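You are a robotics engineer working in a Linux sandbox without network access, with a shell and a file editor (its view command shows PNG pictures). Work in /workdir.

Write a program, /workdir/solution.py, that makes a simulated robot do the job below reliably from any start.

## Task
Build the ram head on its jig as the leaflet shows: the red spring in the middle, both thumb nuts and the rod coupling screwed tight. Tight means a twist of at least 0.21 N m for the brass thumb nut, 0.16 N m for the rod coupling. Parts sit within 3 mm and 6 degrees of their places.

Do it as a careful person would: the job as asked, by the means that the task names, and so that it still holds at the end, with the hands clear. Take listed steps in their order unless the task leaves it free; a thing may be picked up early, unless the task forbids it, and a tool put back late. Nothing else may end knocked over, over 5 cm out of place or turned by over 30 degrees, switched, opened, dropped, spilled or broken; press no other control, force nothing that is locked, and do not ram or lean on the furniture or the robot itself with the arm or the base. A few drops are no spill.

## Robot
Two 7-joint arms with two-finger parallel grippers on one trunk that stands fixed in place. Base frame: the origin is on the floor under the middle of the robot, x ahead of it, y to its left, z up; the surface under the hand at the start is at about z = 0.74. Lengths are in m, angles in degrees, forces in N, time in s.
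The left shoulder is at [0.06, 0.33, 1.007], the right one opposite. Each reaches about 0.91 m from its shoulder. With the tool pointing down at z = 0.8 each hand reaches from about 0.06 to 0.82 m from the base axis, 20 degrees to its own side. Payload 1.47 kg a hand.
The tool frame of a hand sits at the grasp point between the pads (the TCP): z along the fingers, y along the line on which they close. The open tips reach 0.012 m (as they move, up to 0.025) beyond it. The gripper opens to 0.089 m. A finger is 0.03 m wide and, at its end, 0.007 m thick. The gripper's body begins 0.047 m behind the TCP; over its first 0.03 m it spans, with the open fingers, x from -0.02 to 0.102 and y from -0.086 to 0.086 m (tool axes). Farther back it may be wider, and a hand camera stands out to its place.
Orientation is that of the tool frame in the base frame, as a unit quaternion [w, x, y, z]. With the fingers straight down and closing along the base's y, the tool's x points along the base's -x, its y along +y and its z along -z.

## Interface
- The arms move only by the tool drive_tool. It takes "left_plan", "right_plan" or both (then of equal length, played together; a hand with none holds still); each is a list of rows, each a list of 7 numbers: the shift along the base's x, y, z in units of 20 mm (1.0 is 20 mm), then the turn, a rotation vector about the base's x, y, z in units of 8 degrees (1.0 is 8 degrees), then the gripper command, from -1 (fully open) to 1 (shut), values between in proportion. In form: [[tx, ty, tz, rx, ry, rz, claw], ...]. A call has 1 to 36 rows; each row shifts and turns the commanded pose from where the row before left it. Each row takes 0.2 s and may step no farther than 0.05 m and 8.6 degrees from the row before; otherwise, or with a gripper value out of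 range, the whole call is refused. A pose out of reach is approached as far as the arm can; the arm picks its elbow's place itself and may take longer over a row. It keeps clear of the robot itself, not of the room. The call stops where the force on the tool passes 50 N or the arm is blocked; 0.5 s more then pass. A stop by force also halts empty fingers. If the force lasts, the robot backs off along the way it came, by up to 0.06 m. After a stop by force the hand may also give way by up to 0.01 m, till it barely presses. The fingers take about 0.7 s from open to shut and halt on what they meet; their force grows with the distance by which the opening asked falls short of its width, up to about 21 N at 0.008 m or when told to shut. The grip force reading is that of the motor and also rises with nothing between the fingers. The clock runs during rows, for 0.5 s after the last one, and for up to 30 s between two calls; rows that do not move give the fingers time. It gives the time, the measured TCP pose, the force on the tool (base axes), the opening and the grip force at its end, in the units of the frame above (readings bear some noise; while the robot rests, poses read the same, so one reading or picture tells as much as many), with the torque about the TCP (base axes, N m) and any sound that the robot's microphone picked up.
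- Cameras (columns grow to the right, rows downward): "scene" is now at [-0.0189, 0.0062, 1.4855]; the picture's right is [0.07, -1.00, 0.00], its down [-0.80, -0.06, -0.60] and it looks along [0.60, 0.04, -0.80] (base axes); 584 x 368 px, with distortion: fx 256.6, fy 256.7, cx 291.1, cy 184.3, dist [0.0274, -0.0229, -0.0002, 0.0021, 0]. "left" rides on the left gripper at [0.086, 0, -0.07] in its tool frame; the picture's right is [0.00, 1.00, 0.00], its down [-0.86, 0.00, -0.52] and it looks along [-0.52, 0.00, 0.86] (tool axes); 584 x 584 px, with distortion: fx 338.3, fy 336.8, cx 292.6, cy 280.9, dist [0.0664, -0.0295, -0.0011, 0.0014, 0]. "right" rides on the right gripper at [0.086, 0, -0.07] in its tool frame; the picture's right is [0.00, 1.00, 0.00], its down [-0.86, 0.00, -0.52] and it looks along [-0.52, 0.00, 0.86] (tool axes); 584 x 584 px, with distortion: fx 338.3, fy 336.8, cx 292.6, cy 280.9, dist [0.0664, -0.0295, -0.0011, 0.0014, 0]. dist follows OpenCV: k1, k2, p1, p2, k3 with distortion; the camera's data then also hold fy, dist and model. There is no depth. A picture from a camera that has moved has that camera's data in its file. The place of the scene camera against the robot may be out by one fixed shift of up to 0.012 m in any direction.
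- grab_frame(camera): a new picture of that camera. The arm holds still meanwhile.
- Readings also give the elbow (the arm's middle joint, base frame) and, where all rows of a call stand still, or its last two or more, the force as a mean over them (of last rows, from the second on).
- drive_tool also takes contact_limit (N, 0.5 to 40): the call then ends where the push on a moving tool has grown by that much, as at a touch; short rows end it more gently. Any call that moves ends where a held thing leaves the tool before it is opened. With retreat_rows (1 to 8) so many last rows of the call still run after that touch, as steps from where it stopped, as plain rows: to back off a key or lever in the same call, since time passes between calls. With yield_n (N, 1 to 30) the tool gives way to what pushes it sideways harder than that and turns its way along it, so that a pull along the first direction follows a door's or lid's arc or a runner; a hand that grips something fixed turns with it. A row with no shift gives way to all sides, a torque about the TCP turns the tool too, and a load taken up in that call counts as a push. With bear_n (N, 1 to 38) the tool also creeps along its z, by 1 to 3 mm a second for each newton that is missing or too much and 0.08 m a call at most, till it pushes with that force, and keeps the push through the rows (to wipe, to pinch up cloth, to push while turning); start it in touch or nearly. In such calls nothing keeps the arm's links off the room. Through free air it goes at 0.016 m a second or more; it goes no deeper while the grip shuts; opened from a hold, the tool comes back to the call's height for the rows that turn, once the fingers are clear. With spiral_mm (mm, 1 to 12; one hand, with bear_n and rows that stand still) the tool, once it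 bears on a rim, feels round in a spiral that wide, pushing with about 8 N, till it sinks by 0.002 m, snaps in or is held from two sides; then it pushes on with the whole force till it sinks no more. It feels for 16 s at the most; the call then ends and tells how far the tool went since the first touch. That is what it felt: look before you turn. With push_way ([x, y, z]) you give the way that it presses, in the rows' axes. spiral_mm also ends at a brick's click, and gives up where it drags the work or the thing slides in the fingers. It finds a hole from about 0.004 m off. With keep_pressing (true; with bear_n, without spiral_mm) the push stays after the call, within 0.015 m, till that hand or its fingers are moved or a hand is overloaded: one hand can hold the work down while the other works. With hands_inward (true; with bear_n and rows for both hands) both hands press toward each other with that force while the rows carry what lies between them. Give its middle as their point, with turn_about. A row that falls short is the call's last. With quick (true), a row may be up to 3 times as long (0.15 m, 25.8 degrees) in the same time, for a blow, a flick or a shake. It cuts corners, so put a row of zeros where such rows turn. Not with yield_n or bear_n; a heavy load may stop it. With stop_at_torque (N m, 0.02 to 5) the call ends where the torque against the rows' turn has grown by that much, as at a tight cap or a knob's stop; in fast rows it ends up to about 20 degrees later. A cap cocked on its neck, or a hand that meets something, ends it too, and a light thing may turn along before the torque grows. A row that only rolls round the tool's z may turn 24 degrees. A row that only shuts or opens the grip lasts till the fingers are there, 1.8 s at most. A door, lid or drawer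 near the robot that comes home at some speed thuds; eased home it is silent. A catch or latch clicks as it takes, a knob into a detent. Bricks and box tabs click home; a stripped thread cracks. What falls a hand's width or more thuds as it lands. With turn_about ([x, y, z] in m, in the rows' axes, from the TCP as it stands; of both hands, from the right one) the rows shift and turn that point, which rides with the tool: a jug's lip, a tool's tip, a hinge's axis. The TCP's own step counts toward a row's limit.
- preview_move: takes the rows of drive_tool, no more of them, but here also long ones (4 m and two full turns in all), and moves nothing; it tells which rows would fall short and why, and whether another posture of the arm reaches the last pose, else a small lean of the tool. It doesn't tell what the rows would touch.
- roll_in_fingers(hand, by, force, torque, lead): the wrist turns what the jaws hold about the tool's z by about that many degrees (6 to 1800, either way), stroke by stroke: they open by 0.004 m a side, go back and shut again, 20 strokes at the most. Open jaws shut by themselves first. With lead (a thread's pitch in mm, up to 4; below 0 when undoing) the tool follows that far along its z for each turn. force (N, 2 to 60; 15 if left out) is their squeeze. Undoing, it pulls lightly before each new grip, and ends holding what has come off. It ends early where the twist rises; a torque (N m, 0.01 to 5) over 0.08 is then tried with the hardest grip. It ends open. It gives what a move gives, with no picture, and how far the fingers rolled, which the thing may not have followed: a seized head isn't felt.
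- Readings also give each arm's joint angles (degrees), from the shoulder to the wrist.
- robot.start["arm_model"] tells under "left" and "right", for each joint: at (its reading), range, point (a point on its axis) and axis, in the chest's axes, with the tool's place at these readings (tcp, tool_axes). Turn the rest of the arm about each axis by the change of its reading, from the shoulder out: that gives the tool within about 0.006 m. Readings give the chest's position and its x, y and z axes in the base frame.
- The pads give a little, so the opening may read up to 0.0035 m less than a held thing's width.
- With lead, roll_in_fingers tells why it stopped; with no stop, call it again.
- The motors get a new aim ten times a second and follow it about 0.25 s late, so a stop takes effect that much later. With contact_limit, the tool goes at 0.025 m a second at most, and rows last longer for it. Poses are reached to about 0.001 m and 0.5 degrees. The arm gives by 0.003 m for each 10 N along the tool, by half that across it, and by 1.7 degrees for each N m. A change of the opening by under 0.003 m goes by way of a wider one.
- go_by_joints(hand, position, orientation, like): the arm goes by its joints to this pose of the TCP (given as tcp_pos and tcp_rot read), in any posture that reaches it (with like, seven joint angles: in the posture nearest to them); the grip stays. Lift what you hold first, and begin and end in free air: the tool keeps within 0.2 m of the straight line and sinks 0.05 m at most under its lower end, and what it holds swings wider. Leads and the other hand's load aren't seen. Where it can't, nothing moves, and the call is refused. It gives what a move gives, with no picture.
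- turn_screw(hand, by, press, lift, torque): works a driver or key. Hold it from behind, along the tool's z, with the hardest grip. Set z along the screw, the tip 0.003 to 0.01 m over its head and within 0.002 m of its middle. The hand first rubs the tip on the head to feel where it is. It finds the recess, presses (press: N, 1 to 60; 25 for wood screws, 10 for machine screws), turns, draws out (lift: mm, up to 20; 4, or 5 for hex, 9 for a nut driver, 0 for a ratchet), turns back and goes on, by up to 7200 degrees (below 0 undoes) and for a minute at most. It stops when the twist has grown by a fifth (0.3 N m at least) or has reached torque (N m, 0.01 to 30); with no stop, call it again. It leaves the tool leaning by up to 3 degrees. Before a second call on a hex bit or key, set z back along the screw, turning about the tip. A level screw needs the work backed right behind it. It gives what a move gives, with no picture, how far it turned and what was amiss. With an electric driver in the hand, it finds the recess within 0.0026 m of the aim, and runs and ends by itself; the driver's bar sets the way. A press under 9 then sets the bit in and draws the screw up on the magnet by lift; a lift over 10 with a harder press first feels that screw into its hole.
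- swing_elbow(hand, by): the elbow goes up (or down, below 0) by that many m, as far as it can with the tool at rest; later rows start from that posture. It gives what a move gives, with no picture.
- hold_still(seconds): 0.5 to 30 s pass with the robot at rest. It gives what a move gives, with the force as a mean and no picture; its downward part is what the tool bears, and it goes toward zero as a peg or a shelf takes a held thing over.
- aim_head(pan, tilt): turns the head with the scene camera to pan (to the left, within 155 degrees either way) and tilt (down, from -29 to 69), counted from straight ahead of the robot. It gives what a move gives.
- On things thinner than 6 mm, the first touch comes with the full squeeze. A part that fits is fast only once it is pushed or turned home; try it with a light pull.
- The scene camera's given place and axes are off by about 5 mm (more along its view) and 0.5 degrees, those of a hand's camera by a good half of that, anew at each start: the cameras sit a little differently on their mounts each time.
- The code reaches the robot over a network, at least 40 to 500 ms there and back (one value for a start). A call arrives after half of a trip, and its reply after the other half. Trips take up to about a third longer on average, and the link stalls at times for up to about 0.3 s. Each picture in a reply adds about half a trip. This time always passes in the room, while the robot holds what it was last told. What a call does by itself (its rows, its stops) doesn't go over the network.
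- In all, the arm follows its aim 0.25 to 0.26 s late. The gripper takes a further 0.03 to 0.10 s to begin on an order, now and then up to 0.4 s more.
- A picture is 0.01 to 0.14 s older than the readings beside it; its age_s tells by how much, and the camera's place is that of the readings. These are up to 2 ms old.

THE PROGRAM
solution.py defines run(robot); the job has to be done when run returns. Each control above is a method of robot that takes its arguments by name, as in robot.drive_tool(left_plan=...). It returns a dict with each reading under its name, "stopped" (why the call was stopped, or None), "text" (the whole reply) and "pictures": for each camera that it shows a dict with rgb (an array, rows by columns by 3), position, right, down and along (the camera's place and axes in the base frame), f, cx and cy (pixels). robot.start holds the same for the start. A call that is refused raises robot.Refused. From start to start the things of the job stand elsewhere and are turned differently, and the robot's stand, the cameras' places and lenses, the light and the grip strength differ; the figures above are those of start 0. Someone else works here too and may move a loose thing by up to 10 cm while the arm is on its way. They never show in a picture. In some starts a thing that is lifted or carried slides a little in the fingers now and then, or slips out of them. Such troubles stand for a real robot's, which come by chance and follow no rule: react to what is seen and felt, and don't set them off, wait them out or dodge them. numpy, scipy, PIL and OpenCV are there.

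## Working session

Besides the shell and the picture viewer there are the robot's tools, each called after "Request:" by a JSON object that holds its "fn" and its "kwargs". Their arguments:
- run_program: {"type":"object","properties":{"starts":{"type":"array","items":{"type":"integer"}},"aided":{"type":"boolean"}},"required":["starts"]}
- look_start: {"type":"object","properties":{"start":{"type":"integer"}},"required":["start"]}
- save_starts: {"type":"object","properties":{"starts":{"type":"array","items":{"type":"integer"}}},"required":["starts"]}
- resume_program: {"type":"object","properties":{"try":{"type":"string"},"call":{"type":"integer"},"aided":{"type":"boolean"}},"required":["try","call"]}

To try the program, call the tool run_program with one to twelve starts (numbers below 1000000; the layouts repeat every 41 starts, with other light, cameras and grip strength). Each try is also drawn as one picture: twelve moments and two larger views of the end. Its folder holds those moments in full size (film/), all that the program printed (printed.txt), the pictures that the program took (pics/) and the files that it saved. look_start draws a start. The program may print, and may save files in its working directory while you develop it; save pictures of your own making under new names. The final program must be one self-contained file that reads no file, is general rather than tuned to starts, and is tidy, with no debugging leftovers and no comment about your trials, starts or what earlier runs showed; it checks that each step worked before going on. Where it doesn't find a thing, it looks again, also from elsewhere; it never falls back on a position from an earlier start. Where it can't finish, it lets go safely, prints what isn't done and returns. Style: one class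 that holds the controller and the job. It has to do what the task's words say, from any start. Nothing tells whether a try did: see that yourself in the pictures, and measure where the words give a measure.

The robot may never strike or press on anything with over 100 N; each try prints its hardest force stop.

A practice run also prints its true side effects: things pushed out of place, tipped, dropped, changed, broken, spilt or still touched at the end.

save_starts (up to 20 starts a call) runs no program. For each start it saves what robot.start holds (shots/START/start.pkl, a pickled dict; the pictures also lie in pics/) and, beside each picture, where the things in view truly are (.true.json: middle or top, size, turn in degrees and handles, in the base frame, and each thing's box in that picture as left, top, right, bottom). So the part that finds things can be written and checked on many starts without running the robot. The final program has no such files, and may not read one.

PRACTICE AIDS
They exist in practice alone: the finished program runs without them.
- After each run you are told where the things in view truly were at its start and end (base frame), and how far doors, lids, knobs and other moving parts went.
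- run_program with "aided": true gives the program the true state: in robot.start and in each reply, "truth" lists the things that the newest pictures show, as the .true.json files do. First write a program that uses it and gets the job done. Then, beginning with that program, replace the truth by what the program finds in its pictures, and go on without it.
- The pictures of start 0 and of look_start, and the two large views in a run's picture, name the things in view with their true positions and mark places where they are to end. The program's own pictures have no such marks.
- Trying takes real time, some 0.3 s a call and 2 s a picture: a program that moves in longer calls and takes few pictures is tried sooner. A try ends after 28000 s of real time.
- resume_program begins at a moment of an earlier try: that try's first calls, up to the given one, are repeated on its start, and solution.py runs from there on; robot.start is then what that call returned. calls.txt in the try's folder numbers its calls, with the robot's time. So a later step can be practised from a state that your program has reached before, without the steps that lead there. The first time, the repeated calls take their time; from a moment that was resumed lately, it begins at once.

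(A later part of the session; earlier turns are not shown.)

```bash
cd /workdir/dev; cat p2_vision.py | tail -n +271
```

```text
        amounts = (state * spread)[:-1]
        score = np.mean([self.agreement(v, line, placed(state)[None])[0]
                         for v, line in zip(views, lines_at(amounts))])
        if score < merit.max() - 0.03:
            amounts, score = grid[merit.argmax()], merit.max()
        return nudge(pose, amounts @ basis, pivot), float(score)

    @staticmethod
    def level_freedoms(span, step=MM):
        return [(slide(AHEAD), span, step), (slide(LEFT), span, step)]

    def fit_resting(self, kind, pose, views, span):
        """Fit a part that rests on something, at the height that it has."""
        freedoms = self.level_freedoms(span)
        if kind == "back plate" or lies(pose):
            freedoms.append((swivel(UP), 0.2 if lies(pose) else 0.12, 0.04))
        return self.fit(kind, pose, views, freedoms, coloured=True)

    def colour_share(self, kind, pose, views):
        """The share of a shape's face (its side, if it lies) that shows the shape's colour."""
        form = SHAPES[kind]
        if lies(pose):
            points = np.linspace(2 * MM, form.face[2] - 2 * MM, 16)[:, None] * UP
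        else:
            angle = np.linspace(0, 2 * np.pi, 16, endpoint=False)
            points = np.c_[0.77 * form.face[0] * np.c_[np.cos(angle), np.sin(angle)],
                           np.full(16, form.face[2 if lean(pose) < 45 else 1])]
        shown, seen = self.colour_votes(views, carry(pose, points), form.colour)
        return shown.sum() / max(seen.sum(), 1.0)

    # ------------------------------------------------------------------ the jig and the cameras

    @staticmethod
    def grid(step, z):
        x, y = np.meshgrid(np.arange(*AREA[:2], step), np.arange(*AREA[2:], step), indexing="ij")
        return np.dstack([x, y, np.full_like(x, z)]).astype(np.float32)

    def ring_map(self, views, z, radii, step):
        """How well the views show level rings with these radii round each point at height z."""
        points = self.grid(step, z)
        total, count = np.zeros((2,) + points.shape[:2], np.float32)
        half = int(max(radii) / step) + 2
        dx, dy = np.mgrid[-half:half + 1, -half:half + 1].astype(np.float32) * step
        ring = sum(np.maximum(1 - abs(np.hypot(dx, dy) - r) / step, 0) for r in radii)
        ring, twice = ring / ring.sum(), 2 * np.arctan2(dx, dy)
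        for view in views:
            near = [np.flatnonzero(abs(axis - centre) < 1.1 * (view.pose[2, 3] - z)) for axis, centre
                    in ((points[:, 0, 0], view.pose[0, 3]), (points[0, :, 1], view.pose[1, 3]))]
            window = np.s_[near[0][0]:near[0][-1] + 1, near[1][0]:near[1][-1] + 1]
            rgb, visible = self.show(view, view.rgb, points[window])
            edges, free = self.edge_field(rgb)[1], visible.astype(np.float32)
            along, across, seen = (
                cv2.filter2D(image * free, -1, kernel, borderType=cv2.BORDER_CONSTANT) for image, kernel
                in ((edges[..., 0], ring * np.cos(twice)), (edges[..., 1], ring * np.sin(twice)), (1, ring)))
            total[window] += (along + across) * (seen > 0.6)
            count[window] += seen * (seen > 0.6)
        return points, total / (count + 0.1)

    def find_jig(self, views):
        """The rough pose of the jig, from the view that shows its seven holes best."""
        best, pose, step = 0.35, None, 2 * MM
        for view in views:
            points, rings = self.ring_map([view], BENCH_Z + GUIDE_TOP, [HOLE_RADIUS], step)
            rings = cv2.dilate(rings, disc(1))
            for yaw in np.arange(-30, 30, 4):
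                shifts = np.rint(np.array(HOLES) @ spin(yaw)[:2, :2].T / step).astype(int)
                score = np.mean([np.roll(rings, -shift, (0, 1)) for shift in shifts], 0)
                if score.max() > best:
                    best = score.max()
                    pose = frame([*points.reshape(-1, 3)[score.argmax(), :2], BENCH_Z]) @ spin(yaw)
        return pose

    def sight(self, kind, pose, view):
        """The pixel at which a view shows the middle of a shape's face, if it shows it well."""
        if self.share_in_sight(kind, pose, view) < 0.9:
            return None
        pose, score = self.fit(kind, pose, [view], self.level_freedoms(3 * MM))
        return self.project(view, carry(pose, [SHAPES[kind].face[2] * UP]))[0] if score > 0.4 else None

    def calibrate(self, views, parts=()):
        """Solve for the jig's pose and both cameras' mounting errors.

        The jig's holes have known places on it; standing parts tie the views together.
        """
        sights = []
        for view in views:
            guide, score = self.fit("guide", self.jig, [view], self.level_freedoms(14 * MM)
                                    + [(swivel(UP), 0.06, 0.03)])
            marks = [("hole", guide @ frame([x, y, 0.0]) if score > 0.3 else None) for x, y in HOLES]
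            marks += [(part.kind, part.pose) for part in parts]
            seen = {i: self.sight(kind, pose, view) for i, (kind, pose) in enumerate(marks)
                    if pose is not None and norm(pose[:3, 3] - view.pose[:3, 3]) < 0.45}
            seen = {i: pixel for i, pixel in seen.items() if pixel is not None}
            if seen:
                sights.append((view, list(seen), np.array(list(seen.values()))))
        if any(sum(view.hand == hand and min(marks) < len(HOLES) for view, marks, _ in sights) < 3
               for hand in SIDE):
            raise RuntimeError("the jig is seen too badly to calibrate the cameras")
        first = frame([*self.jig[:2, 3], BENCH_Z], self.jig[:3, :3])
        holes = np.c_[HOLES, np.full(len(HOLES), SHAPES["hole"].height)]
        faces = np.array([[*part.pose[:2, 3], BENCH_Z + SHAPES[part.kind].face[2]] for part in parts])
        spread = np.r_[0.05, 0.05, 0.3 * MM, 0.2, ([4 * MM] * 3 + [0.006] * 3) * 2,
                       [0.05, 0.05, 0.3 * MM] * len(parts)]

        def unpack(trial):
            v = trial * spread
            errors = {hand: frame(e[:3], turn(e[3:])) for hand, e in zip(SIDE, v[4:16].reshape(2, 6))}
            jig = nudge(first, np.r_[v[:3], v[3] * UP], first[:3, 3])
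            return jig, errors, np.r_[carry(jig, holes), faces.reshape(-1, 3) + v[16:].reshape(-1, 3)]

        def misfit(trial):
            _, errors, points = unpack(trial)
            return np.concatenate([0.4 * trial] + [
                (self.project(view, points[marks], view.given @ errors[view.hand]) - pixels).ravel()
                for view, marks, pixels in sights])

        solved = least_squares(misfit, np.zeros(len(spread)), loss="soft_l1", f_scale=0.6, max_nfev=40)
        self.jig, self.mount_error, _ = unpack(solved.x)
        for view in views:
            self.mount(view)

        def studs_seen(jig):
            poses = [jig @ frame([x, y, 0.0]) for x, y in STUDS]
            return sum(self.agreement(v, self.outline("stud", pose, v), pose[None])[0]
                       for pose in poses for v in views)

        self.jig = max((self.jig @ spin(angle) for angle in (0, 60, -60)), key=studs_seen)
        self.bench = self.jig[2, 3]

    # ------------------------------------------------------------------ finding the parts

    def plate_turn(self, pose, views):
        """The back plate's pose, turned so that its two holes lie where the views show them."""
        def score(candidate):
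            return sum(self.agreement(v, self.outline("back plate", candidate, v), candidate[None])[0]
                       for v in views)

        return max((pose @ spin(angle) for angle in np.arange(0, 180, 1.5)), key=score)

    def settle(self, kind, pose, views, may_lean):
        """A candidate part fitted to some views; it may prove to be propped up on something.

        Its score lets each view be out by a millimetre or so.
        """
        pose, score = self.fit_resting(kind, pose, views, 3 * MM)
        freedoms = self.level_freedoms(3 * MM, 1.5 * MM) + [(slide(UP), 6 * MM, 2 * MM)]
        freedoms += [(swivel(axis), 0.2, 0.1) for axis in pose[:3, :2].T if may_lean]
        propped, better = self.fit(kind, pose, views, freedoms, coloured=True)
        before, after = (carry(option, part_points(kind))[:, 2] for option in (pose, propped))
        if len(views) > 1 and better > score + 0.05 and abs(after - before).max() > 2.5 * MM:
            pose = raised(propped, max(self.bench - after.min(), 0.0))
        shifted = np.array([frame([x, y, 0.0]) @ pose for x, y in itertools.product(np.arange(-2, 3) * 0.7 * MM, repeat=2)])
        score = np.mean([self.agreement(v, self.outline(kind, pose, v, coloured=True), shifted).max() for v in views])
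        return Record(kind=kind, pose=pose, score=score * (self.colour_share(kind, pose, views) > 0.5))

    def find_standing(self, kind, views):
        """Candidates for parts of a kind that stand on the bench, by the rings on their tops."""
        form = SHAPES[kind]
        radius, _, top = form.face
        radii = [radius] + [r for _, y, r in form.holes if y == 0]
        points, score = self.ring_map(views, self.bench + top + MM, radii, max(1.25 * MM, radius / 30))
        peaks = np.argwhere((score > 0.2) & (score == cv2.dilate(score, disc(4))))
        found = []
        for i, j in sorted(peaks, key=lambda p: -score[tuple(p)])[:50]:
            pose = frame([*points[i, j, :2], self.bench])
            near = self.nearest_views(views, points[i, j], 4)
            if (apart(points[i, j], self.jig[:3, 3]) < GUIDE_RADIUS or not self.on_mat[self.cells(points[i, j])]
                    or self.colour_share(kind, pose, near) < 0.55):
                continue
            if kind == "back plate":
                pose = self.plate_turn(self.fit_resting(kind, pose, near, 4 * MM)[0], near[:3])
            found.append(self.settle(kind, pose, near, False))
            if len(found) >= self.missing(kind) + 4:
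                break
        return found

    def find_anyhow(self, kind, place, radius, views):
        """Candidates for a part near a place: in any attitude, resting on whatever is there."""
        form, terrain = SHAPES[kind], self.terrain()
        points = self.grid(2 * MM, 0.0)
        points[..., 2] = terrain[::2, ::2] + form.grip[1:].mean().clip(max=10 * MM)
        shown, seen = self.colour_votes(views, points, form.colour)
        likely = cv2.dilate(cv2.erode((shown > 0.4 * seen).view(np.uint8), disc(1)), disc(7)) > 0
        spots = points[likely & (norm(points[..., :2] - place[:2], axis=2) < radius)]
        tiles = ((spots[:, :2] - place[:2]) // 0.04) @ [1, 100]
        blurred = [Record(**{**vars(v), "edges": 1.6 * cv2.GaussianBlur(v.edges, (0, 0), 1.4)}) for v in views]
        found = []
        for tile in (spots[tiles == index] for index in np.unique(tiles)):
            near = self.nearest_views(blurred, tile.mean(0), 3)
            for pose in attitudes(kind) if near else ():
                rims = carry(pose, part_points(kind)[::2])
                rims = rims[rims[:, 2] < form.width] + tile[:, None] * [1, 1, 0]
                poses = np.tile(pose, (len(tile), 1, 1))
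                poses[:, :3, 3] += np.c_[tile[:, :2], (terrain[self.cells(rims)] - rims[..., 2]).max(1)]
                typical = frame(poses[:, :3, 3].mean(0), pose[:3, :3])
                scores = np.mean([self.agreement(v, self.outline(kind, typical, v, coloured=True, every=4), poses) for v in near], 0)
                found.append((scores.max() + 0.04 * (round(lean(pose)) in np.round([0, *form.fallen])), poses[scores.argmax()]))
        distinct = []
        for _, pose in sorted(found, key=lambda f: -f[0]):
            ends = carry(pose, [0 * UP, form.height * UP])
            if len(distinct) < 10 and all(abs(ends - other).max() > 6 * MM for other, _ in distinct):
                distinct.append((ends, pose))
        return [self.settle(kind, pose, views, True) for _, pose in distinct]

    def hiding_places(self, views):
        """Where lost parts may be, as points and radii: odd patches on the mat, then the tops of things."""
        points = self.grid(2 * MM, self.bench + 9 * MM)
        shown, seen = self.colour_votes(views, points, "mat")
        odd = (shown < 0.45 * seen) & (self.on_mat & (self.terrain() < self.bench + MM))[::2, ::2]
        odd = cv2.morphologyEx(odd.view(np.uint8), cv2.MORPH_OPEN, disc(2))
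        labels, count = ndimage.label(cv2.dilate(odd, disc(3)))
        patches = sorted((points[(labels == i + 1) & (odd > 0)] for i in range(count)), key=len, reverse=True)
        places = [(patch.mean(0), 15 * MM + 1.2 * MM * np.sqrt(len(patch))) for patch in patches[:6]]
        top = max([self.bench + GUIDE_TOP] + [seat.pose[2, 3] for seat in self.fitted])
        places.append((np.r_[self.jig[:2, 3], top + 10 * MM], 0.12))
        places += [(part.pose[:3, 3], 0.1) for part in self.loose if part.kind == "back plate"]
        rack = points[(self.on_mat & (self.relief > self.bench + MM))[::2, ::2]]
        return places + [(np.median(rack, 0), 0.13)] * (len(rack) > 0)

    def missing(self, kind):
        return SHAPES[kind].count - sum(part.kind == kind for part in self.loose + self.fitted)

    def accept(self, candidates, least):
        """Add the best candidates to the loose parts, as many as are missing and as have room."""
        for part in sorted(candidates, key=lambda c: -c.score):
            doubt = 0.1 * sum(norm(part.pose[:3, 3] - ghost) < 12 * MM for ghost in self.ghosts)
            if part.score > least + doubt and self.missing(part.kind) > 0:
                core = carry(part.pose, np.outer([0.25, 0.5, 0.75], SHAPES[part.kind].height * UP))
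                taken = self.stamp(np.zeros_like(self.relief), cylinders(self.loose + self.fitted))
                if np.median(taken[self.cells(core)] - core[:, 2]) < 0:
                    self.loose.append(part)

    def set_aside(self, views, without=None):
        """Mask what is known out of some views, so that it is not taken for something else."""
        solids = self.solids(without)
        for view in views:
            self.mount(view, solids)
        return views
```

```bash
cd /workdir/dev; cat p3_plan.py
```

```text
    # ------------------------------------------------------------------ the map of the bench

    def cells(self, points):
        """Indices into the millimetre maps for points in the base frame."""
        index = ((points[..., :2] - np.float32([AREA[0], AREA[2]])) / MM + 0.5).astype(np.int32)
        return tuple(np.clip(index[..., i], 0, size - 1) for i, size in enumerate(self.relief.shape))

    def stamp(self, heights, solids):
        """Raise a height map to the tops of some convex solids, each given by points."""
        for points in solids:
            rows, columns = self.cells(points)
            patch = heights[rows.min():rows.max() + 1, columns.min():columns.max() + 1]
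            hull = cv2.convexHull(np.c_[columns - columns.min(), rows - rows.min()])
            inside = cv2.fillConvexPoly(np.zeros(patch.shape, np.uint8), hull, 1) > 0
            patch[inside] = np.maximum(patch[inside], points[:, 2].max())
        return heights

    def solids(self, without=None):
        """The jig and the known parts as convex solids, each with the points of its top last."""
        if self.jig is None:
            return []
        foot = [(a * FOOT_HALF, b * FOOT_HALF, z) for z in (0.0, FOOT_TOP) for a in (1, -1) for b in (1, -1)]
        jig = [Record(kind="guide", pose=self.jig)]
        jig += [Record(kind="stud", pose=self.jig @ frame([x, y, 0.0])) for x, y in STUDS]
        return [carry(self.jig, foot), *cylinders(jig + [p for p in self.loose + self.fitted if p is not without])]

    def terrain(self, without=None):
        """The height of everything on the bench."""
        return self.stamp(self.relief.copy(), self.solids(without))

    def map_bench(self, views):
        """Map the mat and the heights of the other things that cover it: rack, leaflet and crockery."""
        def mat_shown(height):
            shown, seen = self.colour_votes(views, self.grid(2 * MM, self.bench + height), "mat")
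            return cv2.resize(shown / (seen + 0.5), self.relief.shape[::-1])

        covered = (mat_shown(0.0) < 0.2) & (self.stamp(np.zeros_like(self.relief), self.solids()) == 0)
        covered = cv2.morphologyEx(covered.view(np.uint8), cv2.MORPH_OPEN, np.ones((41, 41))) > 0
        points = self.grid(MM, 0.0)[..., :2]
        x, y = np.moveaxis(points - self.jig[:2, 3], -1, 0)
        behind = covered & (x > FOOT_HALF + 25 * MM)
        leaflet = behind & (abs(y) < LEAFLET_HALF)
        slope = np.minimum(LEAFLET_SLOPE * (np.cumsum(leaflet, axis=0) + 10) * MM, LEAFLET_TOP)
        high = covered & (cv2.erode(mat_shown(RACK_TOP), disc(2)) < 0.05)
        heights = np.select([leaflet, behind, high, covered], [slope, CROCKERY_TOP, RACK_TOP, FLANGE_TOP])
        self.relief = (self.bench + heights).astype(np.float32)
        beyond = ~ndimage.binary_fill_holes(~covered) & ~behind
        self.on_mat = (cv2.dilate(beyond.view(np.uint8), np.ones((61, 61)))
                       | cv2.dilate(behind.view(np.uint8), np.ones((25, 25)))) == 0
        self.on_mat &= np.min([norm(points - shoulder[:2], axis=2) for shoulder in SHOULDER.values()], 0) < REACH

    def headroom(self, tools, body, terrains):
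        """For each terrain and tool pose: how far above it the lowest of some points stays."""
        tools = tools.astype(np.float32)
        points = body.astype(np.float32) @ np.swapaxes(tools[:, :3, :3], 1, 2) + tools[:, None, :3, 3]
        cells = self.cells(points)
        return [(points[..., 2] - terrain[cells]).min(1) for terrain in terrains]

    def free_spots(self, kind, terrain):
        """Roomy places on the mat, near the middle between the arms, to set a part down."""
        free = (terrain < self.bench + MM) & self.on_mat
        room = cv2.distanceTransform(free.view(np.uint8), cv2.DIST_L2, 5)[::10, ::10] * MM
        room -= SHAPES[kind].radius
        points = self.grid(MM, 0.0)[::10, ::10, :2]
        merit = np.where(room > 30 * MM, np.minimum(room, 0.09), -np.inf)
        merit -= 0.25 * norm(points - HANDOVER, axis=2)
        spots = []
        while len(spots) < 5 and merit.max() > -np.inf:
            spots.append(points.reshape(-1, 2)[merit.argmax()])
            merit[norm(points - spots[-1], axis=2) < 0.08] = -np.inf
        return spots

    # ------------------------------------------------------------------ planning

    def surroundings(self, without=None):
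        """The terrain, widened by the clearances that the gripper needs and that it likes."""
        terrain = self.terrain(without)
        return [cv2.dilate(terrain, disc(width)) for width in (1, 2, 4, 7)]

    def rate(self, hand, tools, lift, opening, terrains):
        """The cost of working at each of some tool poses and `lift` above them; inf if it can't."""
        spares, strains = zip(*(arm_reach(hand, raised(tools, height)) for height in (0.0, lift)))
        spare = np.min(spares, 0) / MM
        cost = np.where(spare > 3, np.max(strains, 0) + 0.1 * np.maximum(18 - spare, 0), np.inf)
        able = cost < np.inf
        if able.any():
            rooms = self.headroom(tools[able], gripper_points(round(opening / MM)), terrains)
            for room, penalty in zip(rooms, (np.inf, 4.0, 1.3, 0.7)):
                cost[able] += np.where(room < 1.9 * MM, penalty, 0.0)
        failures = sum(((tools[:, :3, :3] * failed[:3, :3]).sum((1, 2)) > 2.8)
                       & (norm(tools[:, :3, 3] - failed[:3, 3], axis=1) < 20 * MM) for failed in self.failed)
        return cost + 6.0 * abs(tools[:, 2, 1]) + 3.0 * (1 - 0.5 ** failures)

    def rate_placing(self, hand, target, grip, terrains):
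        """Tool poses that put a held part on a target, turned any way, and their costs."""
        tools = target.ends @ inv(grip.hold)
        cost = self.rate(hand, tools, target.lift, grip.width + target.play, terrains)
        if target.filled:
            cost += 0.01 * abs(wrist_turn(hand, tools)) if fit_to_screw(target.kind, grip.hold) else np.inf
        return tools, cost

    def plan(self, pose, target, terrains, bound=WORST_COST):
        """The cheapest way to take a part from a pose to a target, if it costs under a bound."""
        best = None
        hands = [hand for hand in SIDE
                 if max(apart(p[:3, 3], SHOULDER[hand]) for p in (pose, target.ends[0])) < REACH]
        poses = pose[None] if lies(pose) else pose @ TURNS
        for grip, hand in itertools.product(grips(target.kind, round(lean(pose)), round(lean(target.ends[0]))), hands):
            if grip.cost >= bound:
                break
            picks = poses @ inv(grip.hold)
            costs = grip.cost + self.rate(hand, picks, HOVER, grip.width + grip.play, terrains)
            if costs.min() >= bound:
                continue
            puts, put_costs = self.rate_placing(hand, target, grip, terrains)
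            here, there = (wrist_turn(hand, tools) for tools in (picks, puts))
            now = wrist_turn(hand, self.tool(hand)[None]) if hand == self.hand else 0.0
            costs += 0.5 * (hand != self.hand) + 0.003 * abs(here - now)
            costs = costs[:, None] + put_costs + 0.002 * abs(here[:, None] - there)
            if target.keyed:
                costs[np.subtract.outer(*map(np.arange, costs.shape)) % (len(puts) // 2) > 0] = np.inf
            if costs.min() < bound:
                i, j = np.unravel_index(costs.argmin(), costs.shape)
                bound = costs.min()
                best = Record(hand=hand, pick=picks[i], put=puts[j], grip=grip, target=target, cost=bound)
        return best

    def stopover(self, kind, spot, slant=0.0):
        """A target on the bench, where a part is let go at a slant."""
        ends = frame([*spot, self.bench]) @ TURNS @ resting(kind, 0.0, 0.0, 0.0, slant)
        return Record(kind=kind, ends=ends, lift=HOVER, play=PICK_PLAY, filled=False, keyed=False, on_jig=False)

    def detour(self, part, seat, terrains, bound):
        """The first move of a way by a stop on the bench, where another hand or grip takes over."""
        best = None
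        for spot in self.free_spots(part.kind, terrains[0]):
            stop = self.stopover(part.kind, spot)
            onward = self.plan(stop.ends[0], seat, terrains, bound - STOP_COST)
            first = onward and self.plan(part.pose, stop, terrains, bound - STOP_COST - onward.cost)
            if first:
                best, bound = first, first.cost + onward.cost + STOP_COST - 0.3
        return best

    def tip_up(self, kind, pose, spots, terrains):
        """A move that stands a part on its foot, or lays one that is upside down on its side."""
        slant = SHAPES[kind].rock if lies(pose) else 0 if stands(pose) else 105
        best = None
        for spot in spots:
            best = self.plan(pose, self.stopover(kind, spot, slant), terrains, best.cost - 0.3 if best else TIP_COST) or best
        return best

    def set_right(self, part, terrains):
        """The next move for a part that has fallen over: tip it up, or first take it into the open."""
        form, spots = SHAPES[part.kind], self.free_spots(part.kind, terrains[0])
        poses = [part.pose]
        if len(form.body) == 1 and lies(part.pose):
            poses.append(turned_over(part.kind, part.pose))
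        moves = [(self.tip_up(part.kind, pose, spots, terrains), pose) for pose in poses]
        move, part.pose = min(moves, key=lambda option: option[0].cost if option[0] else np.inf)
        if move or not spots or stands(part.pose):
            return move
        stop = self.stopover(part.kind, spots[0], form.fallen[0] if lies(part.pose) else 180)
        stop.ends = np.array([end for end in stop.ends if self.tip_up(part.kind, end, spots[:1], terrains)])
        return self.plan(part.pose, stop, terrains) if len(stop.ends) else None

    def make_room(self, parts):
        """A standing neighbour of some parts that can't be taken, and a move that takes it away."""
        def nearness(other):
            return min(apart(other.pose[:3, 3], part.pose[:3, 3]) for part in parts if part is not other)

        others = [other for other in self.loose if stands(other.pose) and all(other is not part for part in parts)]
        for other in sorted(others, key=nearness):
            if nearness(other) < SHAPES[other.kind].radius + 0.08:
                terrains = self.surroundings(other)
                for spot in self.free_spots(other.kind, self.terrain())[:2]:
                    move = self.plan(other.pose, self.stopover(other.kind, spot), terrains)
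                    if move:
                        return other, move
        raise RuntimeError(f"no way was found to bring a {parts[0].kind} to its seat")

    def choose(self, seat):
        """The loose part to take next for a seat, and the move to make with it."""
        astray = [part for part in self.loose if apart(part.pose[:3, 3], self.jig[:3, 3]) < FOOT_HALF]
        parts = astray or sorted((part for part in self.loose if part.kind == seat.kind),
                                 key=lambda part: apart(part.pose[:3, 3], seat.pose[:3, 3]))
        if not parts:
            raise RuntimeError(f"no loose {seat.kind} was found")
        standing = [part for part in parts if stands(part.pose) and not astray]
        best, bound = None, WORST_COST
        for part in standing:
            move = self.plan(part.pose, seat, self.surroundings(part), bound)
            if move:
                best, bound = (part, move), move.cost
        for part in standing if bound > STOP_COST + 1.5 else ():
            move = self.detour(part, seat, self.surroundings(part), bound)
            if move:
                return part, move
        for part in parts:
            move = not best and (astray or not stands(part.pose)) and self.set_right(part, self.surroundings(part))
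            if move:
                return part, move
        return best or self.make_room(parts)
```

```bash
cd /workdir/dev; cat p4_job.py
```

```text
    # ------------------------------------------------------------------ looking around

    def view_from(self, hand, eye, yaw, tilt):
        """A picture from a place, or from as near to it as the arm reaches."""
        rotation = attitude(yaw, tilt)
        goal = frame(eye - rotation @ self.camera_in_tool[hand][:3, 3], rotation)
        while arm_reach(hand, goal[None])[0][0] < 15 * MM:
            goal[:2, 3] += 10 * MM * unit(SHOULDER[hand][:2] - goal[:2, 3])
        room = self.headroom(goal[None], gripper_points(round(FULL_GAP / MM)), self.surroundings()[-1:])[0][0]
        self.engage(hand)
        self.travel(hand, raised(goal, max(25 * MM - room, 0.0)), FULL_GAP)
        return self.look(hand)

    def view_of(self, hand, point, wrist, tilt, short):
        """A close picture of a point."""
        yaw = bearing(hand, point) + SIDE[hand] * (180 + wrist)
        sight = attitude(yaw, tilt) @ [-0.38, 0, 0.925]
        aim = point + short * unit((SHOULDER[hand] - point) * [1, 1, 0])
        return self.view_from(hand, aim + 0.2 * sight / sight[2], yaw, tilt)

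    def hands(self):
        return sorted(SIDE, key=lambda hand: hand != self.hand)

    def scan(self):
        """Pictures of the whole bench, taken from a little elsewhere each time."""
        dx, dy = 0.04 * np.sin(np.array([2.4, 4.1]) * self.scans)
        self.scans += 1
        return [self.view_from(hand, np.array([x + dx, SIDE[hand] * y + dy, 1.08]), SIDE[hand] * 180, tilt)
                for hand in self.hands() for x, y, tilt in BENCH_VIEWS]

    def survey(self):
        """Find the jig, calibrate the cameras on it, lay out its seats and find the parts."""
        views = self.scan()
        self.learn_mat(views)
        self.jig, self.loose = self.find_jig(views), []
        if self.jig is None:
            raise RuntimeError("the jig was not found")
        views += [self.view_of(hand, self.jig[:3, 3] + GUIDE_TOP * UP, *way)
                  for hand in self.hands() for way in CLOSE_VIEWS]
        self.calibrate(views)
        for kind in ("punch", "yellow spring"):
            self.accept(self.find_standing(kind, views), SURE)
        self.calibrate(views, self.loose)
        self.loose = []
        self.accept(self.find_standing("back plate", views), SURE)
        if not self.loose:
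            raise RuntimeError("the back plate was not found")
        self.map_bench(views)
        self.seats = [
            Record(kind=kind, step=step, pose=self.jig @ frame([x, y, end * MM]),
                   ends=self.jig @ frame([x, y, goal * MM]) @ TURNS,
                   entry=(entry - goal) * MM, release=(release - goal) * MM,
                   lift=max((entry + 22) * MM, STUD_TOP + 15 * MM) - goal * MM,
                   play=SEAT_PLAY, twist=twist, keyed=kind == "back plate", on_jig=True,
                   filled=False, height=None, tight=False, patience=PATIENCE)
            for step, (kind, places, end, goal, entry, release, twist) in enumerate(STEPS) for x, y in places]
        self.search(views)

    def search(self, views):
        """List the loose parts afresh. What doesn't stand on the mat is looked for from close by."""
        self.loose = []
        for kinds in (["back plate"], PARTS):
            self.set_aside(views)
            self.accept([part for kind in kinds if self.missing(kind) for part in self.find_standing(kind, views)], SURE)
        due = [seat for seat in self.undone() if seat.step == self.undone()[0].step and not seat.filled]
        if due and self.missing(due[0].kind):
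            self.inspect(due)
        found = []
        for place, radius in self.hiding_places(self.set_aside(views)):
            lost = [kind for kind in PARTS if self.missing(kind)]
            if lost:
                hand = min(SIDE, key=lambda h: apart(place, SHOULDER[h]) - 0.1 * (h == self.hand))
                close = self.set_aside([self.view_of(hand, place, *way) for way in CLOSE_VIEWS[:3]])
                found += [part for kind in lost for part in self.find_anyhow(kind, place, radius, close)]
                self.accept(found, SURE)
        self.accept(found, LIKELY)

    def seen_height(self, seat, view):
        """How far above its seat a view shows a part, or None if it shows none there."""
        form = SHAPES[seat.kind]
        floor = seat.pose[2, 3] + max(form.face[2] - 12 * MM, 0.0)
        travel = (seat.release if seat.twist else 0.0) / 2
        freedoms = self.level_freedoms(1.2 * MM, 0.6 * MM) + [(slide(UP), travel + 4 * MM, MM)]
        pose, score = self.fit(seat.kind, raised(seat.pose, travel), [view], freedoms, floor)
        height = pose[2, 3] - seat.pose[2, 3]
        there = (score > 0.3 and self.colour_share(seat.kind, pose, [view]) > 0.4
                 and apart(pose[:3, 3], seat.pose[:3, 3]) < 2.5 * MM and -4 * MM < height < 2 * travel + 2.8 * MM)
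        return height if there else None

    def inspect(self, seats):
        """See which of some seats hold their parts, looking from other sides where in doubt."""
        top = np.r_[self.jig[:2, 3], max(seat.pose[2, 3] + SHAPES[seat.kind].height for seat in seats)]
        for way in [None] + CLOSE_VIEWS[:3]:
            view = self.view_of(self.hand, top, *way) if way else self.look(self.hand)
            heights = [self.seen_height(seat, view) for seat in seats]
            for seat, height in zip(seats, heights):
                if height is not None:
                    seat.filled, seat.height = True, height
            seats = [seat for seat, height in zip(seats, heights)
                     if height is None or seat.tight and height > 2.5 * MM]
            if not seats:
                return True
        for seat in seats:
            seat.filled, seat.tight, seat.height = seat.tight, False, None
        return False

    def doubtful(self):
        """The fitted parts that are not yet seen on their seats, or could be knocked off them."""
        covered = any(seat.kind == "back plate" for seat in self.fitted)
        return [seat for seat in self.fitted if seat.height is None or "spring" in seat.kind and not covered]

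    # ------------------------------------------------------------------ handling a part

    def pick(self, part, move):
        """Look closely at a part and take it; returns where it is to end, or None if it has moved."""
        hand, grip = move.hand, move.grip
        self.engage(hand)
        self.travel(hand, raised(move.pick, HOVER), grip.width + grip.play)
        views = self.set_aside([self.look(hand)], part)
        pose, score = self.fit_resting(part.kind, part.pose, views, 12 * MM)
        if score < 0.4 or self.colour_share(part.kind, pose, views) < 0.4:
            self.ghosts.append(part.pose[:3, 3])
            raise RuntimeError(f"the {part.kind} is not where it was seen")
        if 180 in SHAPES[part.kind].fallen and not lies(pose):
            # An upturned part fits the upright shape nearly as well as its own.
            over, rival = self.fit_resting(part.kind, turned_over(part.kind, pose), views, 6 * MM)
            if rival > score + (-0.12 if stands(pose) else 0.2):
                part.pose = over
                return None
        grasp, part.pose = pose @ inv(part.pose) @ move.pick, pose
        if apart(grasp[:3, 3], move.pick[:3, 3]) > 4 * MM:
            return None
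        for height in (20 * MM, 0.0):
            if self.feel(hand, raised(grasp, height), 6):
                raise RuntimeError(f"the fingers met something beside the {part.kind}")
        self.set_fingers(hand, 0.0)
        if not -3.5 * MM < self.gap(hand) - grip.width < 2.5 * MM:
            self.set_fingers(hand, grip.width + grip.play)
            raise RuntimeError(f"the fingers did not shut on the {part.kind}")
        if part.kind != "back plate":
            pose = grasp @ grip.hold
        # The pads centre the part between them and set it parallel to themselves.
        hold = inv(self.tool(hand)) @ pose
        middle, axis = carry(hold - grip.hold, SHAPES[part.kind].middle), hold[:3, 2]
        hold = nudge(hold, np.r_[-middle[1] * LEFT, (grip.hold[1, 2] - axis[1]) * np.cross(axis, LEFT)],
                     carry(hold, SHAPES[part.kind].middle))
        self.load = Record(kind=part.kind, hand=hand, hold=hold, width=grip.width, gap=self.gap(hand))
        self.loose = [other for other in self.loose if other is not part]
        return move.put @ inv(grasp) @ pose

    def held_pose(self):
        return self.tool(self.load.hand) @ self.load.hold

    def check_hold(self):
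        """Look at the part in the fingers; true if it has slid there, which is then noted."""
        hand, kind = self.load.hand, self.load.kind
        view = self.look(hand)
        across = self.tool(hand)[:3, 1]
        (_, unmoved), (pose, score) = (
            self.fit(kind, self.held_pose(), [view], [(slide(np.cross(UP, across)), along * MM, MM),
                                                      (slide(UP), down * MM, MM), (swivel(across), angle, 0.04)])
            for along, down, angle in ((1.5, 1.5, 0.04), (3, 14, 0.44)))
        slid = score > max(unmoved + 0.08, 0.2)
        if slid:
            self.load.hold = inv(self.tool(hand)) @ pose
        return slid

    def lower(self, end, height, limit):
        """Bring the held part to a height over an end pose; true if a touch came first."""
        held = self.held_pose()
        miss = Rotation.from_matrix(end[:3, :3] @ held[:3, :3].T).as_rotvec()[2]
        change = np.r_[end[:3, 3] + height * UP - held[:3, 3], miss * UP]
        return self.feel(self.load.hand, nudge(self.tool(self.load.hand), change, held[:3, 3]), limit)

    def insert(self, seat, end):
        """Feel the held part into its hole or onto its stud, deep enough to be let go."""
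        hand = self.load.hand

        def height():
            return self.held_pose()[2, 3] - end[2, 3]

        if any(self.lower(end, seat.entry + above * MM, 5) for above in (22, 11)):
            return False
        across = self.tool(hand)[:3, 1]
        for x, y, angle in PROBES:
            if angle and not seat.keyed:
                continue
            aim = nudge(end, np.r_[MM * (x * np.cross(UP, across) + y * across), np.radians(angle) * UP], end[:3, 3])
            self.lower(aim, seat.entry + 3 * MM, 8)
            self.lower(aim, -MM, 4)
            for _ in range(2):
                if seat.release < height() < seat.entry - 5 * MM:
                    self.feel(hand, raised(self.tool(hand), -height() - MM), 8)
            if height() < seat.release:
                return True
        # A punch is held so far from its foot that the spiral would tip it in the fingers.
        if seat.kind != "punch":
            self.lower(end, seat.entry + 3 * MM, 8)
            self.lower(end, -MM, 4)
            self.play(hand, np.zeros((3, 6)), bear_n=7, spiral_mm=4, push_way=[0, 0, -1])
        return height() < seat.release

    def place(self, target, end):
        """Bring the held part to its end pose on a target, and let go."""
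        hand, kind = self.load.hand, self.load.kind
        opening = self.load.width + target.play
        self.travel(hand, raised(end, target.lift) @ inv(self.load.hold))
        if self.check_hold():
            tool = end @ inv(self.load.hold)
            if target.on_jig and self.rate(hand, tool[None], target.lift, opening, self.surroundings())[0] == np.inf:
                raise RuntimeError(f"the {kind} has slid too far in the fingers")
            self.move(hand, self.stance(hand, raised(tool, target.lift)))
        if not target.on_jig:
            if not self.lower(end, 12 * MM, 4):
                self.lower(end, -3 * MM, 3)
            self.loose.append(Record(kind=kind, pose=settled(kind, end, self.bench)))
        elif self.insert(target, end):
            target.filled = True
        else:
            raise RuntimeError(f"the {kind} would not go down at its place")
        tool, self.load = end @ inv(self.load.hold), None
        self.set_fingers(hand, opening)
        self.rise(hand, tool[2, 3] + target.lift)

    def put_away(self):
        """Set the held part down on a free spot, standing if the way it is held allows.

        If the fingers reach past the part, it is let go where they touch the mat.
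        """
        kind, terrains = self.load.kind, self.surroundings()
        slants = (0, SHAPES[kind].rock, *SHAPES[kind].fallen, 105)
        for past, slant, spot in itertools.product((0.0, 25 * MM), slants, self.free_spots(kind, terrains[0])):
            stop = self.stopover(kind, spot, slant)
            costs = self.rate_placing(self.load.hand, stop, self.load, [terrain - past for terrain in terrains])[1]
            if costs.min() < (WORST_COST if past else 3.0):
                return self.place(stop, stop.ends[costs.argmin()])
        raise RuntimeError(f"there is no place to set the {kind} down")

    # ------------------------------------------------------------------ screwing

    def measure_twist(self, hand, enough):
        """Turn on in small steps with a full grip; returns the highest twist that lasted."""
        opening, axis, twists = self.opening[hand], self.tool(hand)[:3, 2], [0.0, 0.0]
        self.set_fingers(hand, 0.0)
        best = 0.0
        while len(twists) < 24 and best < enough:
            self.play(hand, [np.r_[0, 0, 0, 1.7 * axis]])
            twists.append(-np.dot(self.readings[f"{hand}_wrist_torque"], axis))
            best = max(best, np.mean(twists[-3:]))
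        self.set_fingers(hand, opening)
        return best

    def screw(self, seat):
        """Run a part that sits on its thread down it, until its twist is measured as tight."""
        move = self.plan(seat.pose, seat, self.surroundings(seat))
        if not move:
            raise RuntimeError(f"no grip was found for screwing the {seat.kind}")
        hand, above, twists = move.hand, raised(move.put, seat.lift), []
        self.engage(hand)
        self.travel(hand, above, move.grip.width + PICK_PLAY)
        seat.height = None
        for rounds in range(9):
            if self.feel(hand, frame(move.put[:3, 3] + 3 * MM * UP, self.tool(hand)[:3, :3]), 6):
                raise RuntimeError(f"the fingers met something beside the {seat.kind}")
            stopped = self.command("roll_in_fingers", hand=hand, by=1800, force=60,
                                   lead=THREAD_PITCH_MM, torque=seat.twist + 0.04)
            if stopped and "twist" not in stopped:
                raise RuntimeError(f"screwing the {seat.kind} was stopped: {stopped}")
            if stopped or rounds >= 2:
                twists.append(self.measure_twist(hand, seat.twist + 0.035))
                if max(twists) > seat.twist + (0.02 if len(twists) < 3 else 0.0):
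                    seat.tight = True
                    return self.rise(hand, above[2, 3])
        raise RuntimeError(f"the {seat.kind} did not come tight")

    # ------------------------------------------------------------------ the job

    def undone(self):
        return [seat for seat in self.seats if not seat.filled or seat.twist and not seat.tight]

    def advance(self):
        """Make one move toward filling the next seat, and check it."""
        seat = self.undone()[0]
        if seat.filled:
            self.screw(seat)
        else:
            part, move = self.choose(seat)
            try:
                end = self.pick(part, move)
                if end is not None:
                    self.place(move.target, end)
            except RuntimeError:
                self.failed += [move.pick, move.put]
                raise
        if seat.filled:
            step_done = all(other.step > seat.step for other in self.undone())
            if not self.inspect(self.doubtful() if step_done else [seat]):
                raise RuntimeError("a part is not seen on its seat")

    def recover(self):
        """After a setback: set down what is held, and see afresh where everything is."""
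        if self.load:
            self.put_away()
        if self.doubtful():
            self.inspect(self.doubtful())
        self.search(self.scan())

    def withdraw(self):
        """Let go of anything that is still held, and take both hands clear."""
        for action in (self.put_away, *[partial(self.park, hand) for hand in self.hands()]):
            try:
                if self.load or action != self.put_away:
                    action()
            except (RuntimeError, self.robot.Refused) as trouble:
                print(f"While withdrawing: {trouble}")
            if self.load:
                hand, self.load = self.load.hand, None
                self.set_fingers(hand, self.gap(hand) + PICK_PLAY)

    def build(self):
        """Fill the seats in the leaflet's order, recovering from setbacks as long as it helps."""
        unsure = False
        while self.undone() or not self.seats:
            if self.seats:
                self.undone()[0].patience -= 3 if unsure else 1
            if self.undone()[0].patience < 0 if self.seats else self.scans >= 3:
                break
            try:
                if not self.seats:
                    self.survey()
                elif unsure:
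                    self.recover()
                if self.undone():
                    self.advance()
                unsure = False
            except (RuntimeError, self.robot.Refused) as trouble:
                print(f"Setback: {trouble}")
                unsure = True
        self.withdraw()
        left = [f"{seat.kind} ({'not tight' if seat.filled else 'not fitted'})" for seat in self.undone()]
        if not self.seats:
            print("Not done: the jig could not be located, so nothing was built.")
        else:
            print(f"Not done: {', '.join(left)}." if left else "The ram head is built.")


def run(robot):
    RamHeadBuilder(robot).build()
```

```bash
cd /workdir/dev; cat dbg.py rl.py build.sh
```

```text
import pickle, time, traceback, builtins
np.set_printoptions(suppress=True, precision=4, linewidth=250)


FORCE = {'punch': (2, 0.35), 'red spring': (1, 0.15), 'yellow spring': (1, 0.2), 'sleeve': (1, 0.2), 'back plate': (1, 0.15), 'thumb nut': (1, 0.4), 'coupling': (1, 0.4)}


class Dbg(RamHeadBuilder):
    def __init__(self, robot):
        super().__init__(robot)
        self.f = open('log.txt', 'w'); self.n = 0; self.hunting = False; self.truth = []; self.T0 = time.time(); self.cpu = time.process_time()
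        self.drops = {k: v[0] for k, v in FORCE.items()}; self.rng = np.random.default_rng(int(abs(sum(robot.start['right_tcp_pos'])) * 1e4) + int(robot.start['pictures']['right']['rgb'].sum() % 100000))

    def log(self, *a):
        builtins.print('%4d %6.1f' % (self.n, self.readings['t']), *a, file=self.f, flush=True)

    def command(self, control, **kw):
        self.n += 1
        try:
            return super().command(control, **kw)
        finally:
            r = self.readings
            h = kw.get('hand') or ('left' if 'left_plan' in kw else 'right' if 'right_plan' in kw else None)
            if h:
                o = {k: v for k, v in kw.items() if not k.endswith('plan') and k != 'hand'}
                foot = '' if not self.load else 'foot %s' % np.round((self.held_pose()[:3, 3] - self.jig[:3, 3]) * 1000, 1)
                self.log('    .', control[:5], h, len(kw.get(h + '_plan', [])), o or '', self.stance(h)[:3], np.round(self.stance(h)[3:], 1), foot, 'gap', r[h + '_finger_gap'], 'F', r[h + '_force'],
                         'J', [round(a) for a in r[h + '_joint angles']], 'E', np.round(r[h + '_elbow'], 2), 'STOP ' + r['stopped'][:110] if r['stopped'] else '', r.get('fingers rolled', ''),
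                         *[(k, v) for k, v in r.items() if 'sound' in k or 'heard' in k])

    def look(self, hand):
        self.command("hold_still", seconds=0.5)
        r = self.robot.grab_frame(camera=hand); self.n += 1
        self.truth = r.get('truth', [])
        if isinstance(self.truth, dict): self.truth = self.truth.get('things', [])
        v = self.make_view(hand, r["pictures"][hand], self.gap(hand)); v.n = self.n; v.truth = self.truth
        self.log('  look', hand, 'gap', self.gap(hand))
        return v

    def true(self, kind, pose):
        c = carry(pose, SHAPES[kind].height / 2 * UP)
        if not self.truth: return ''
        n = min(self.truth, key=lambda a: norm(np.array(a['centre']) - c))
        return 'TRUE %s err %s tilt %s' % (n['name'], np.round((c - n['centre']) * 1000, 1), n.get('tilt'))

    def fit(self, kind, pose, views, freedoms, floor=0.0, coloured=False):
        self.prev = getattr(self, 'last', None)
        self.last = super().fit(kind, pose, views, freedoms, floor, coloured) + (pose, views)
        return self.last[:2]

    def note(self, tag, kind, **more):
        pose, score, before, views = self.last
        with open('notes.pkl', 'ab') as f:
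            pickle.dump(dict(tag=tag, kind=kind, pose=pose, score=score, before=before, n=views[0].n, hand=views[0].hand, gap=views[0].gap, truth=self.truth, **more), f)
        return pose, score, before, views

    def fit_resting(self, kind, pose, views, span):
        out = super().fit_resting(kind, pose, views, span)
        if span > 10 * MM:
            self.note('hover', kind)
            self.log('  HOVER', kind, 'score %.2f col %.2f' % (out[1], self.colour_share(kind, out[0], views)), 'shift', np.round((out[0] - pose)[:3, 3] * 1000, 1), self.true(kind, out[0]))
        return out

    def check_hold(self):
        kind, hand = self.load.kind, self.load.hand
        out = super().check_hold()
        pose, score, before, views = self.note('hold', kind)
        T = self.tool(hand); R = T[:3, :3]
        d = R.T @ (carry(pose, SHAPES[kind].middle) - carry(before, SHAPES[kind].middle)) * 1000
        a = R.T @ Rotation.from_matrix(pose[:3, :3] @ before[:3, :3].T).as_rotvec(degrees=True)
        self.log('  HOLD', kind, 'score %.2f/%.2f' % (self.prev[1], score), 'd', d.round(1), 'a %.1f' % a[1], 'SLID' if out else '', 'prior', self.true(kind, before), *(['fit', self.true(kind, pose)] if out else []))
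        return out

    def seen_height(self, seat, view):
        out = super().seen_height(seat, view)
        pose, score, before, views = self.note('seat', seat.kind, seat=seat.pose)
        self.log('  SEEN', seat.kind, 'score %.2f col %.2f' % (score, self.colour_share(seat.kind, pose, [view])), 'd', np.round((pose - seat.pose)[:3, 3] * 1000, 1), 'NONE' if out is None else '', self.true(seat.kind, seat.pose))
        return out

    def look_all(self, views):
        seen = {}
        for v in views:
            for a in getattr(v, 'truth', []):
                if a.get('tilt') or apart(a['centre'], self.jig[:3, 3]) < 0.12 and a['centre'][2] > 0.755: seen[a['name'], round(a['centre'][0], 2), round(a['centre'][1], 2)] = a
        for a in seen.values():
            if a.get('tilt', 0) > 5: self.log('   ODDTRUE', a['name'], a['centre'], 'tilt', a.get('tilt'))

    def accept(self, candidates, least):
        n = len(self.loose); super().accept(candidates, least)
        rest = sorted((c for c in candidates if not any(c is p or (apart(c.pose[:3, 3], p.pose[:3, 3]) < 0.008 and lean(p.pose) < 1 and lean(c.pose) < 1) for p in self.loose)), key=lambda c: -c.score)
        if candidates and self.hunting and (n < len(self.loose) or least < 0.5): self.log('   cands', least, 'took', [(p.kind[:5], round(float(p.score), 2), round(lean(p.pose)), carry(p.pose, SHAPES[p.kind].height / 2 * UP).round(3).tolist()) for p in self.loose[n:]], 'left', [(c.kind[:5], round(float(c.score), 2), round(lean(c.pose)), carry(c.pose, SHAPES[c.kind].height / 2 * UP).round(3).tolist()) for c in rest[:3]])

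    def place(self, target, end):
        hand, kind = self.load.hand, self.load.kind
        if FORCE and target.on_jig and self.drops.get(kind, 0) > 0 and self.rng.random() < FORCE[kind][1]:
            self.drops[kind] -= 1
            part = self.rng.choice([0.0, self.rng.uniform(0, 0.5), self.rng.uniform(0.75, 1.0)], p=[0.15, 0.2, 0.65])
            a, b = self.stance(hand), self.stance(hand, raised(end, target.lift) @ inv(self.load.hold))
            mid = a + part * (b - a); mid[2] = max(mid[2], a[2] + 0.075)
            if apart(mid, self.jig[:3, 3]) < 0.13: mid[2] = b[2]
            if part > 0:
                self.travel(hand, frame(mid[:3], attitude(*mid[3:])))
            else:
                self.rise(hand, mid[2])
            self.log('FORCED DROP', kind, 'part %.2f' % part, 'foot', self.held_pose()[:3, 3])
            step = np.r_[0.2 * unit((b - a)[:3] * [1, 1, 0]) * self.rng.uniform(0.03, 0.15), 0, 0, 0] * (part > 0 and apart(mid, self.jig[:3, 3]) > 0.16)
            self.opening[hand] = self.load.width + 0.005
            self.play(hand, [step, step, 0 * step])
            self.set_fingers(hand, 0.0)
        super().place(target, end)

    def search(self, views):
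        T = time.time(); self.hunting = False; self.close = []
        super().search(views)
        self.look_all(views + self.close); self.hunting = False
        self.log('PARTS %.0fs jig' % (time.time() - T), self.jig[:3, 3], 'yaw %.2f' % np.degrees(self.jig[1, 0]), 'missing', {k: self.missing(k) for k in PARTS if self.missing(k)}, 'views', [v.n for v in views])
        for p in self.loose: self.log('   part' if lean(p.pose) < 1 and p.score > 0.62 and p.pose[2, 3] < 0.747 else '   ODD', p.kind, p.pose[:3, 3], 'lean %.0f score %.2f' % (lean(p.pose), p.score))
        self.dump()

    def find_anyhow(self, kind, place, radius, views):
        self.dump(); T = time.time(); self.hunting = True; self.close += views
        out = super().find_anyhow(kind, place, radius, views)
        self.log('   HUNT', kind, np.round(place, 3), 'r %.3f' % radius, 'views', [v.n for v in views], '%.0fs' % (time.time() - T), [(round(float(c.score), 2), round(lean(c.pose))) for c in sorted(out, key=lambda c: -c.score)[:4]])
        return out

    def recover(self):
        if self.undone() and self.undone()[0].patience < PATIENCE - 19: raise Exception('GAVE UP (dbg)')
        super().recover()

    def dump(self):
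        st = {k: getattr(self, k) for k in ('camera_in_tool', 'mount_error', 'opening', 'mat', 'jig', 'bench', 'loose', 'seats', 'failed', 'load', 'hand', 'scans', 'ghosts')}
        st['readings'] = {k: v for k, v in self.readings.items() if k != 'pictures'}
        with open('states.pkl', 'ab') as f: pickle.dump((self.n, st), f)
        if getattr(self, 'saved', None) is not self.relief:
            self.saved = self.relief; np.savez_compressed('map_%04d.npz' % self.n, relief=self.relief, on_mat=self.on_mat)

    def choose(self, seat):
        self.dump(); T = time.time()
        part, m = super().choose(seat)
        mid = carry(m.grip.hold, SHAPES[part.kind].middle) * 1000
        a, b = self.stance(m.hand, m.pick), self.stance(m.hand, m.put)
        self.log('MOVE %s #%d %s %s cost %.1f from %s yaw %.0f tilt %.0f to %s yaw %.0f tilt %.0f across %.0f depth %.1f (%.0fs, real %.0f)' % (part.kind, [s is seat for s in self.seats].index(True), m.hand, 'SEAT' if m.target.on_jig else 'stop %.0f>%.0f w%.0f p%.0f' % (lean(part.pose), lean(m.target.ends[0]), m.grip.width * 1000, m.grip.play * 1000), m.cost, a[:3].round(3), a[3], a[4], b[:3].round(3), b[3], b[4], mid[0], tip_depth(m.grip.width) * 1000 - mid[2], time.time() - T, time.time() - self.T0))
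        return part, m

    def insert(self, seat, end):
        n = self.n; out = super().insert(seat, end)
        self.log('  INSERT', seat.kind, out, 'calls', self.n - n, 'rest', np.round((self.held_pose() - end)[:3, 3] * 1000, 1))
        return out

    def measure_twist(self, hand, enough):
        out = super().measure_twist(hand, enough); self.log('  TWIST %.3f' % out); return out


def run(robot):
    global print
    b = Dbg(robot)
    def print(*a):
        b.log('PRINT', *a); builtins.print('%d' % b.n, *a)
    try:
        b.build()
    except Exception:
        print(traceback.format_exc())
    b.log('END real %.0f' % (time.time() - b.T0))
"""load a dbg run"""
import sys, glob, json, pickle, re, time
sys.path.insert(0,'/workdir/dev')
import subprocess
src=''.join(open('/workdir/dev/%s.py'%p).read() for p in ('p0_head','p1_motion','p2_vision','p3_plan','p4_job'))
exec(compile(src,'/workdir/dev/clean.py','exec'))
from util import montage
np.set_printoptions(suppress=True, precision=4, linewidth=250)
def pickles(path):
    out=[]
    with open(path,'rb') as f:
        while True:
            try: out.append(pickle.load(f))
            except EOFError: return out
class Run:
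    def __init__(s,name):
        s.d='/workdir/runs/%s/'%name
        s.log=open(s.d+'log.txt').read().splitlines()
        looks=[l.split() for l in s.log if ' look ' in l[:22]]
        pics=[p for p in sorted(glob.glob(s.d+'pics/*.png'),key=lambda p:int(p.split('/')[-1].split('_')[0])) if not p.split('/')[-1].startswith('000_')]
        s.looks={int(l[0]):(l[3],float(l[5]),p) for l,p in zip(looks,pics)}
        s.states=pickles(s.d+'states.pkl'); 
        try: s.notes=pickles(s.d+'notes.pkl')
        except FileNotFoundError: s.notes=[]
    def builder(s,n):
        st=[x for k,x in s.states if k<=n]
        st=st[-1] if st else s.states[0][1]
        b=RamHeadBuilder.__new__(RamHeadBuilder); b.ghosts=[]; b.__dict__.update(pickle.loads(pickle.dumps(st)))
        maps=sorted(glob.glob(s.d+'map_*.npz')); m=[p for p in maps if int(p[-8:-4])<=n] or maps[:1]
        z=np.load(m[-1]); b.relief,b.on_mat=z['relief'],z['on_mat']
        return b
    def view(s,b,n):
        hand,gap,p=s.looks[n]
        pic=json.load(open(p[:-4]+'.json')); pic['rgb']=cv2.imread(p)[:,:,::-1]
        v=b.make_view(hand,pic,gap); v.n=n
        return v
def overlay(t,v,kind,pose,half=45,k=4,draw=True,floor=0.0,at=None):
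    c=t.project(v,carry(pose if at is None else at,[SHAPES[kind].height*0.7*UP]))[0]
    M=np.float32([[k,0,-k*(c[0]-half)],[0,k,-k*(c[1]-half)]])
    im=cv2.warpAffine(v.rgb,M,(int(2*half*k),int(2*half*k)),flags=cv2.INTER_CUBIC)
    if draw:
        for p in t.project(v,carry(pose,t.outline(kind,pose,v,floor).points)): cv2.circle(im,tuple(np.rint(M@[*p,1]).astype(int)),1,(255,0,255),-1)
    return im
#!/bin/bash
cd /workdir/dev
cat p0_head.py p1_motion.py p2_vision.py p3_plan.py p4_job.py > /workdir/dev/clean.py
if [ "$1" = dbg ]; then cat clean.py dbg.py > ../solution.py; else cp clean.py ../solution.py; fi
python3 -m py_compile ../solution.py && wc -l ../solution.py; rm -rf ../__pycache__
```

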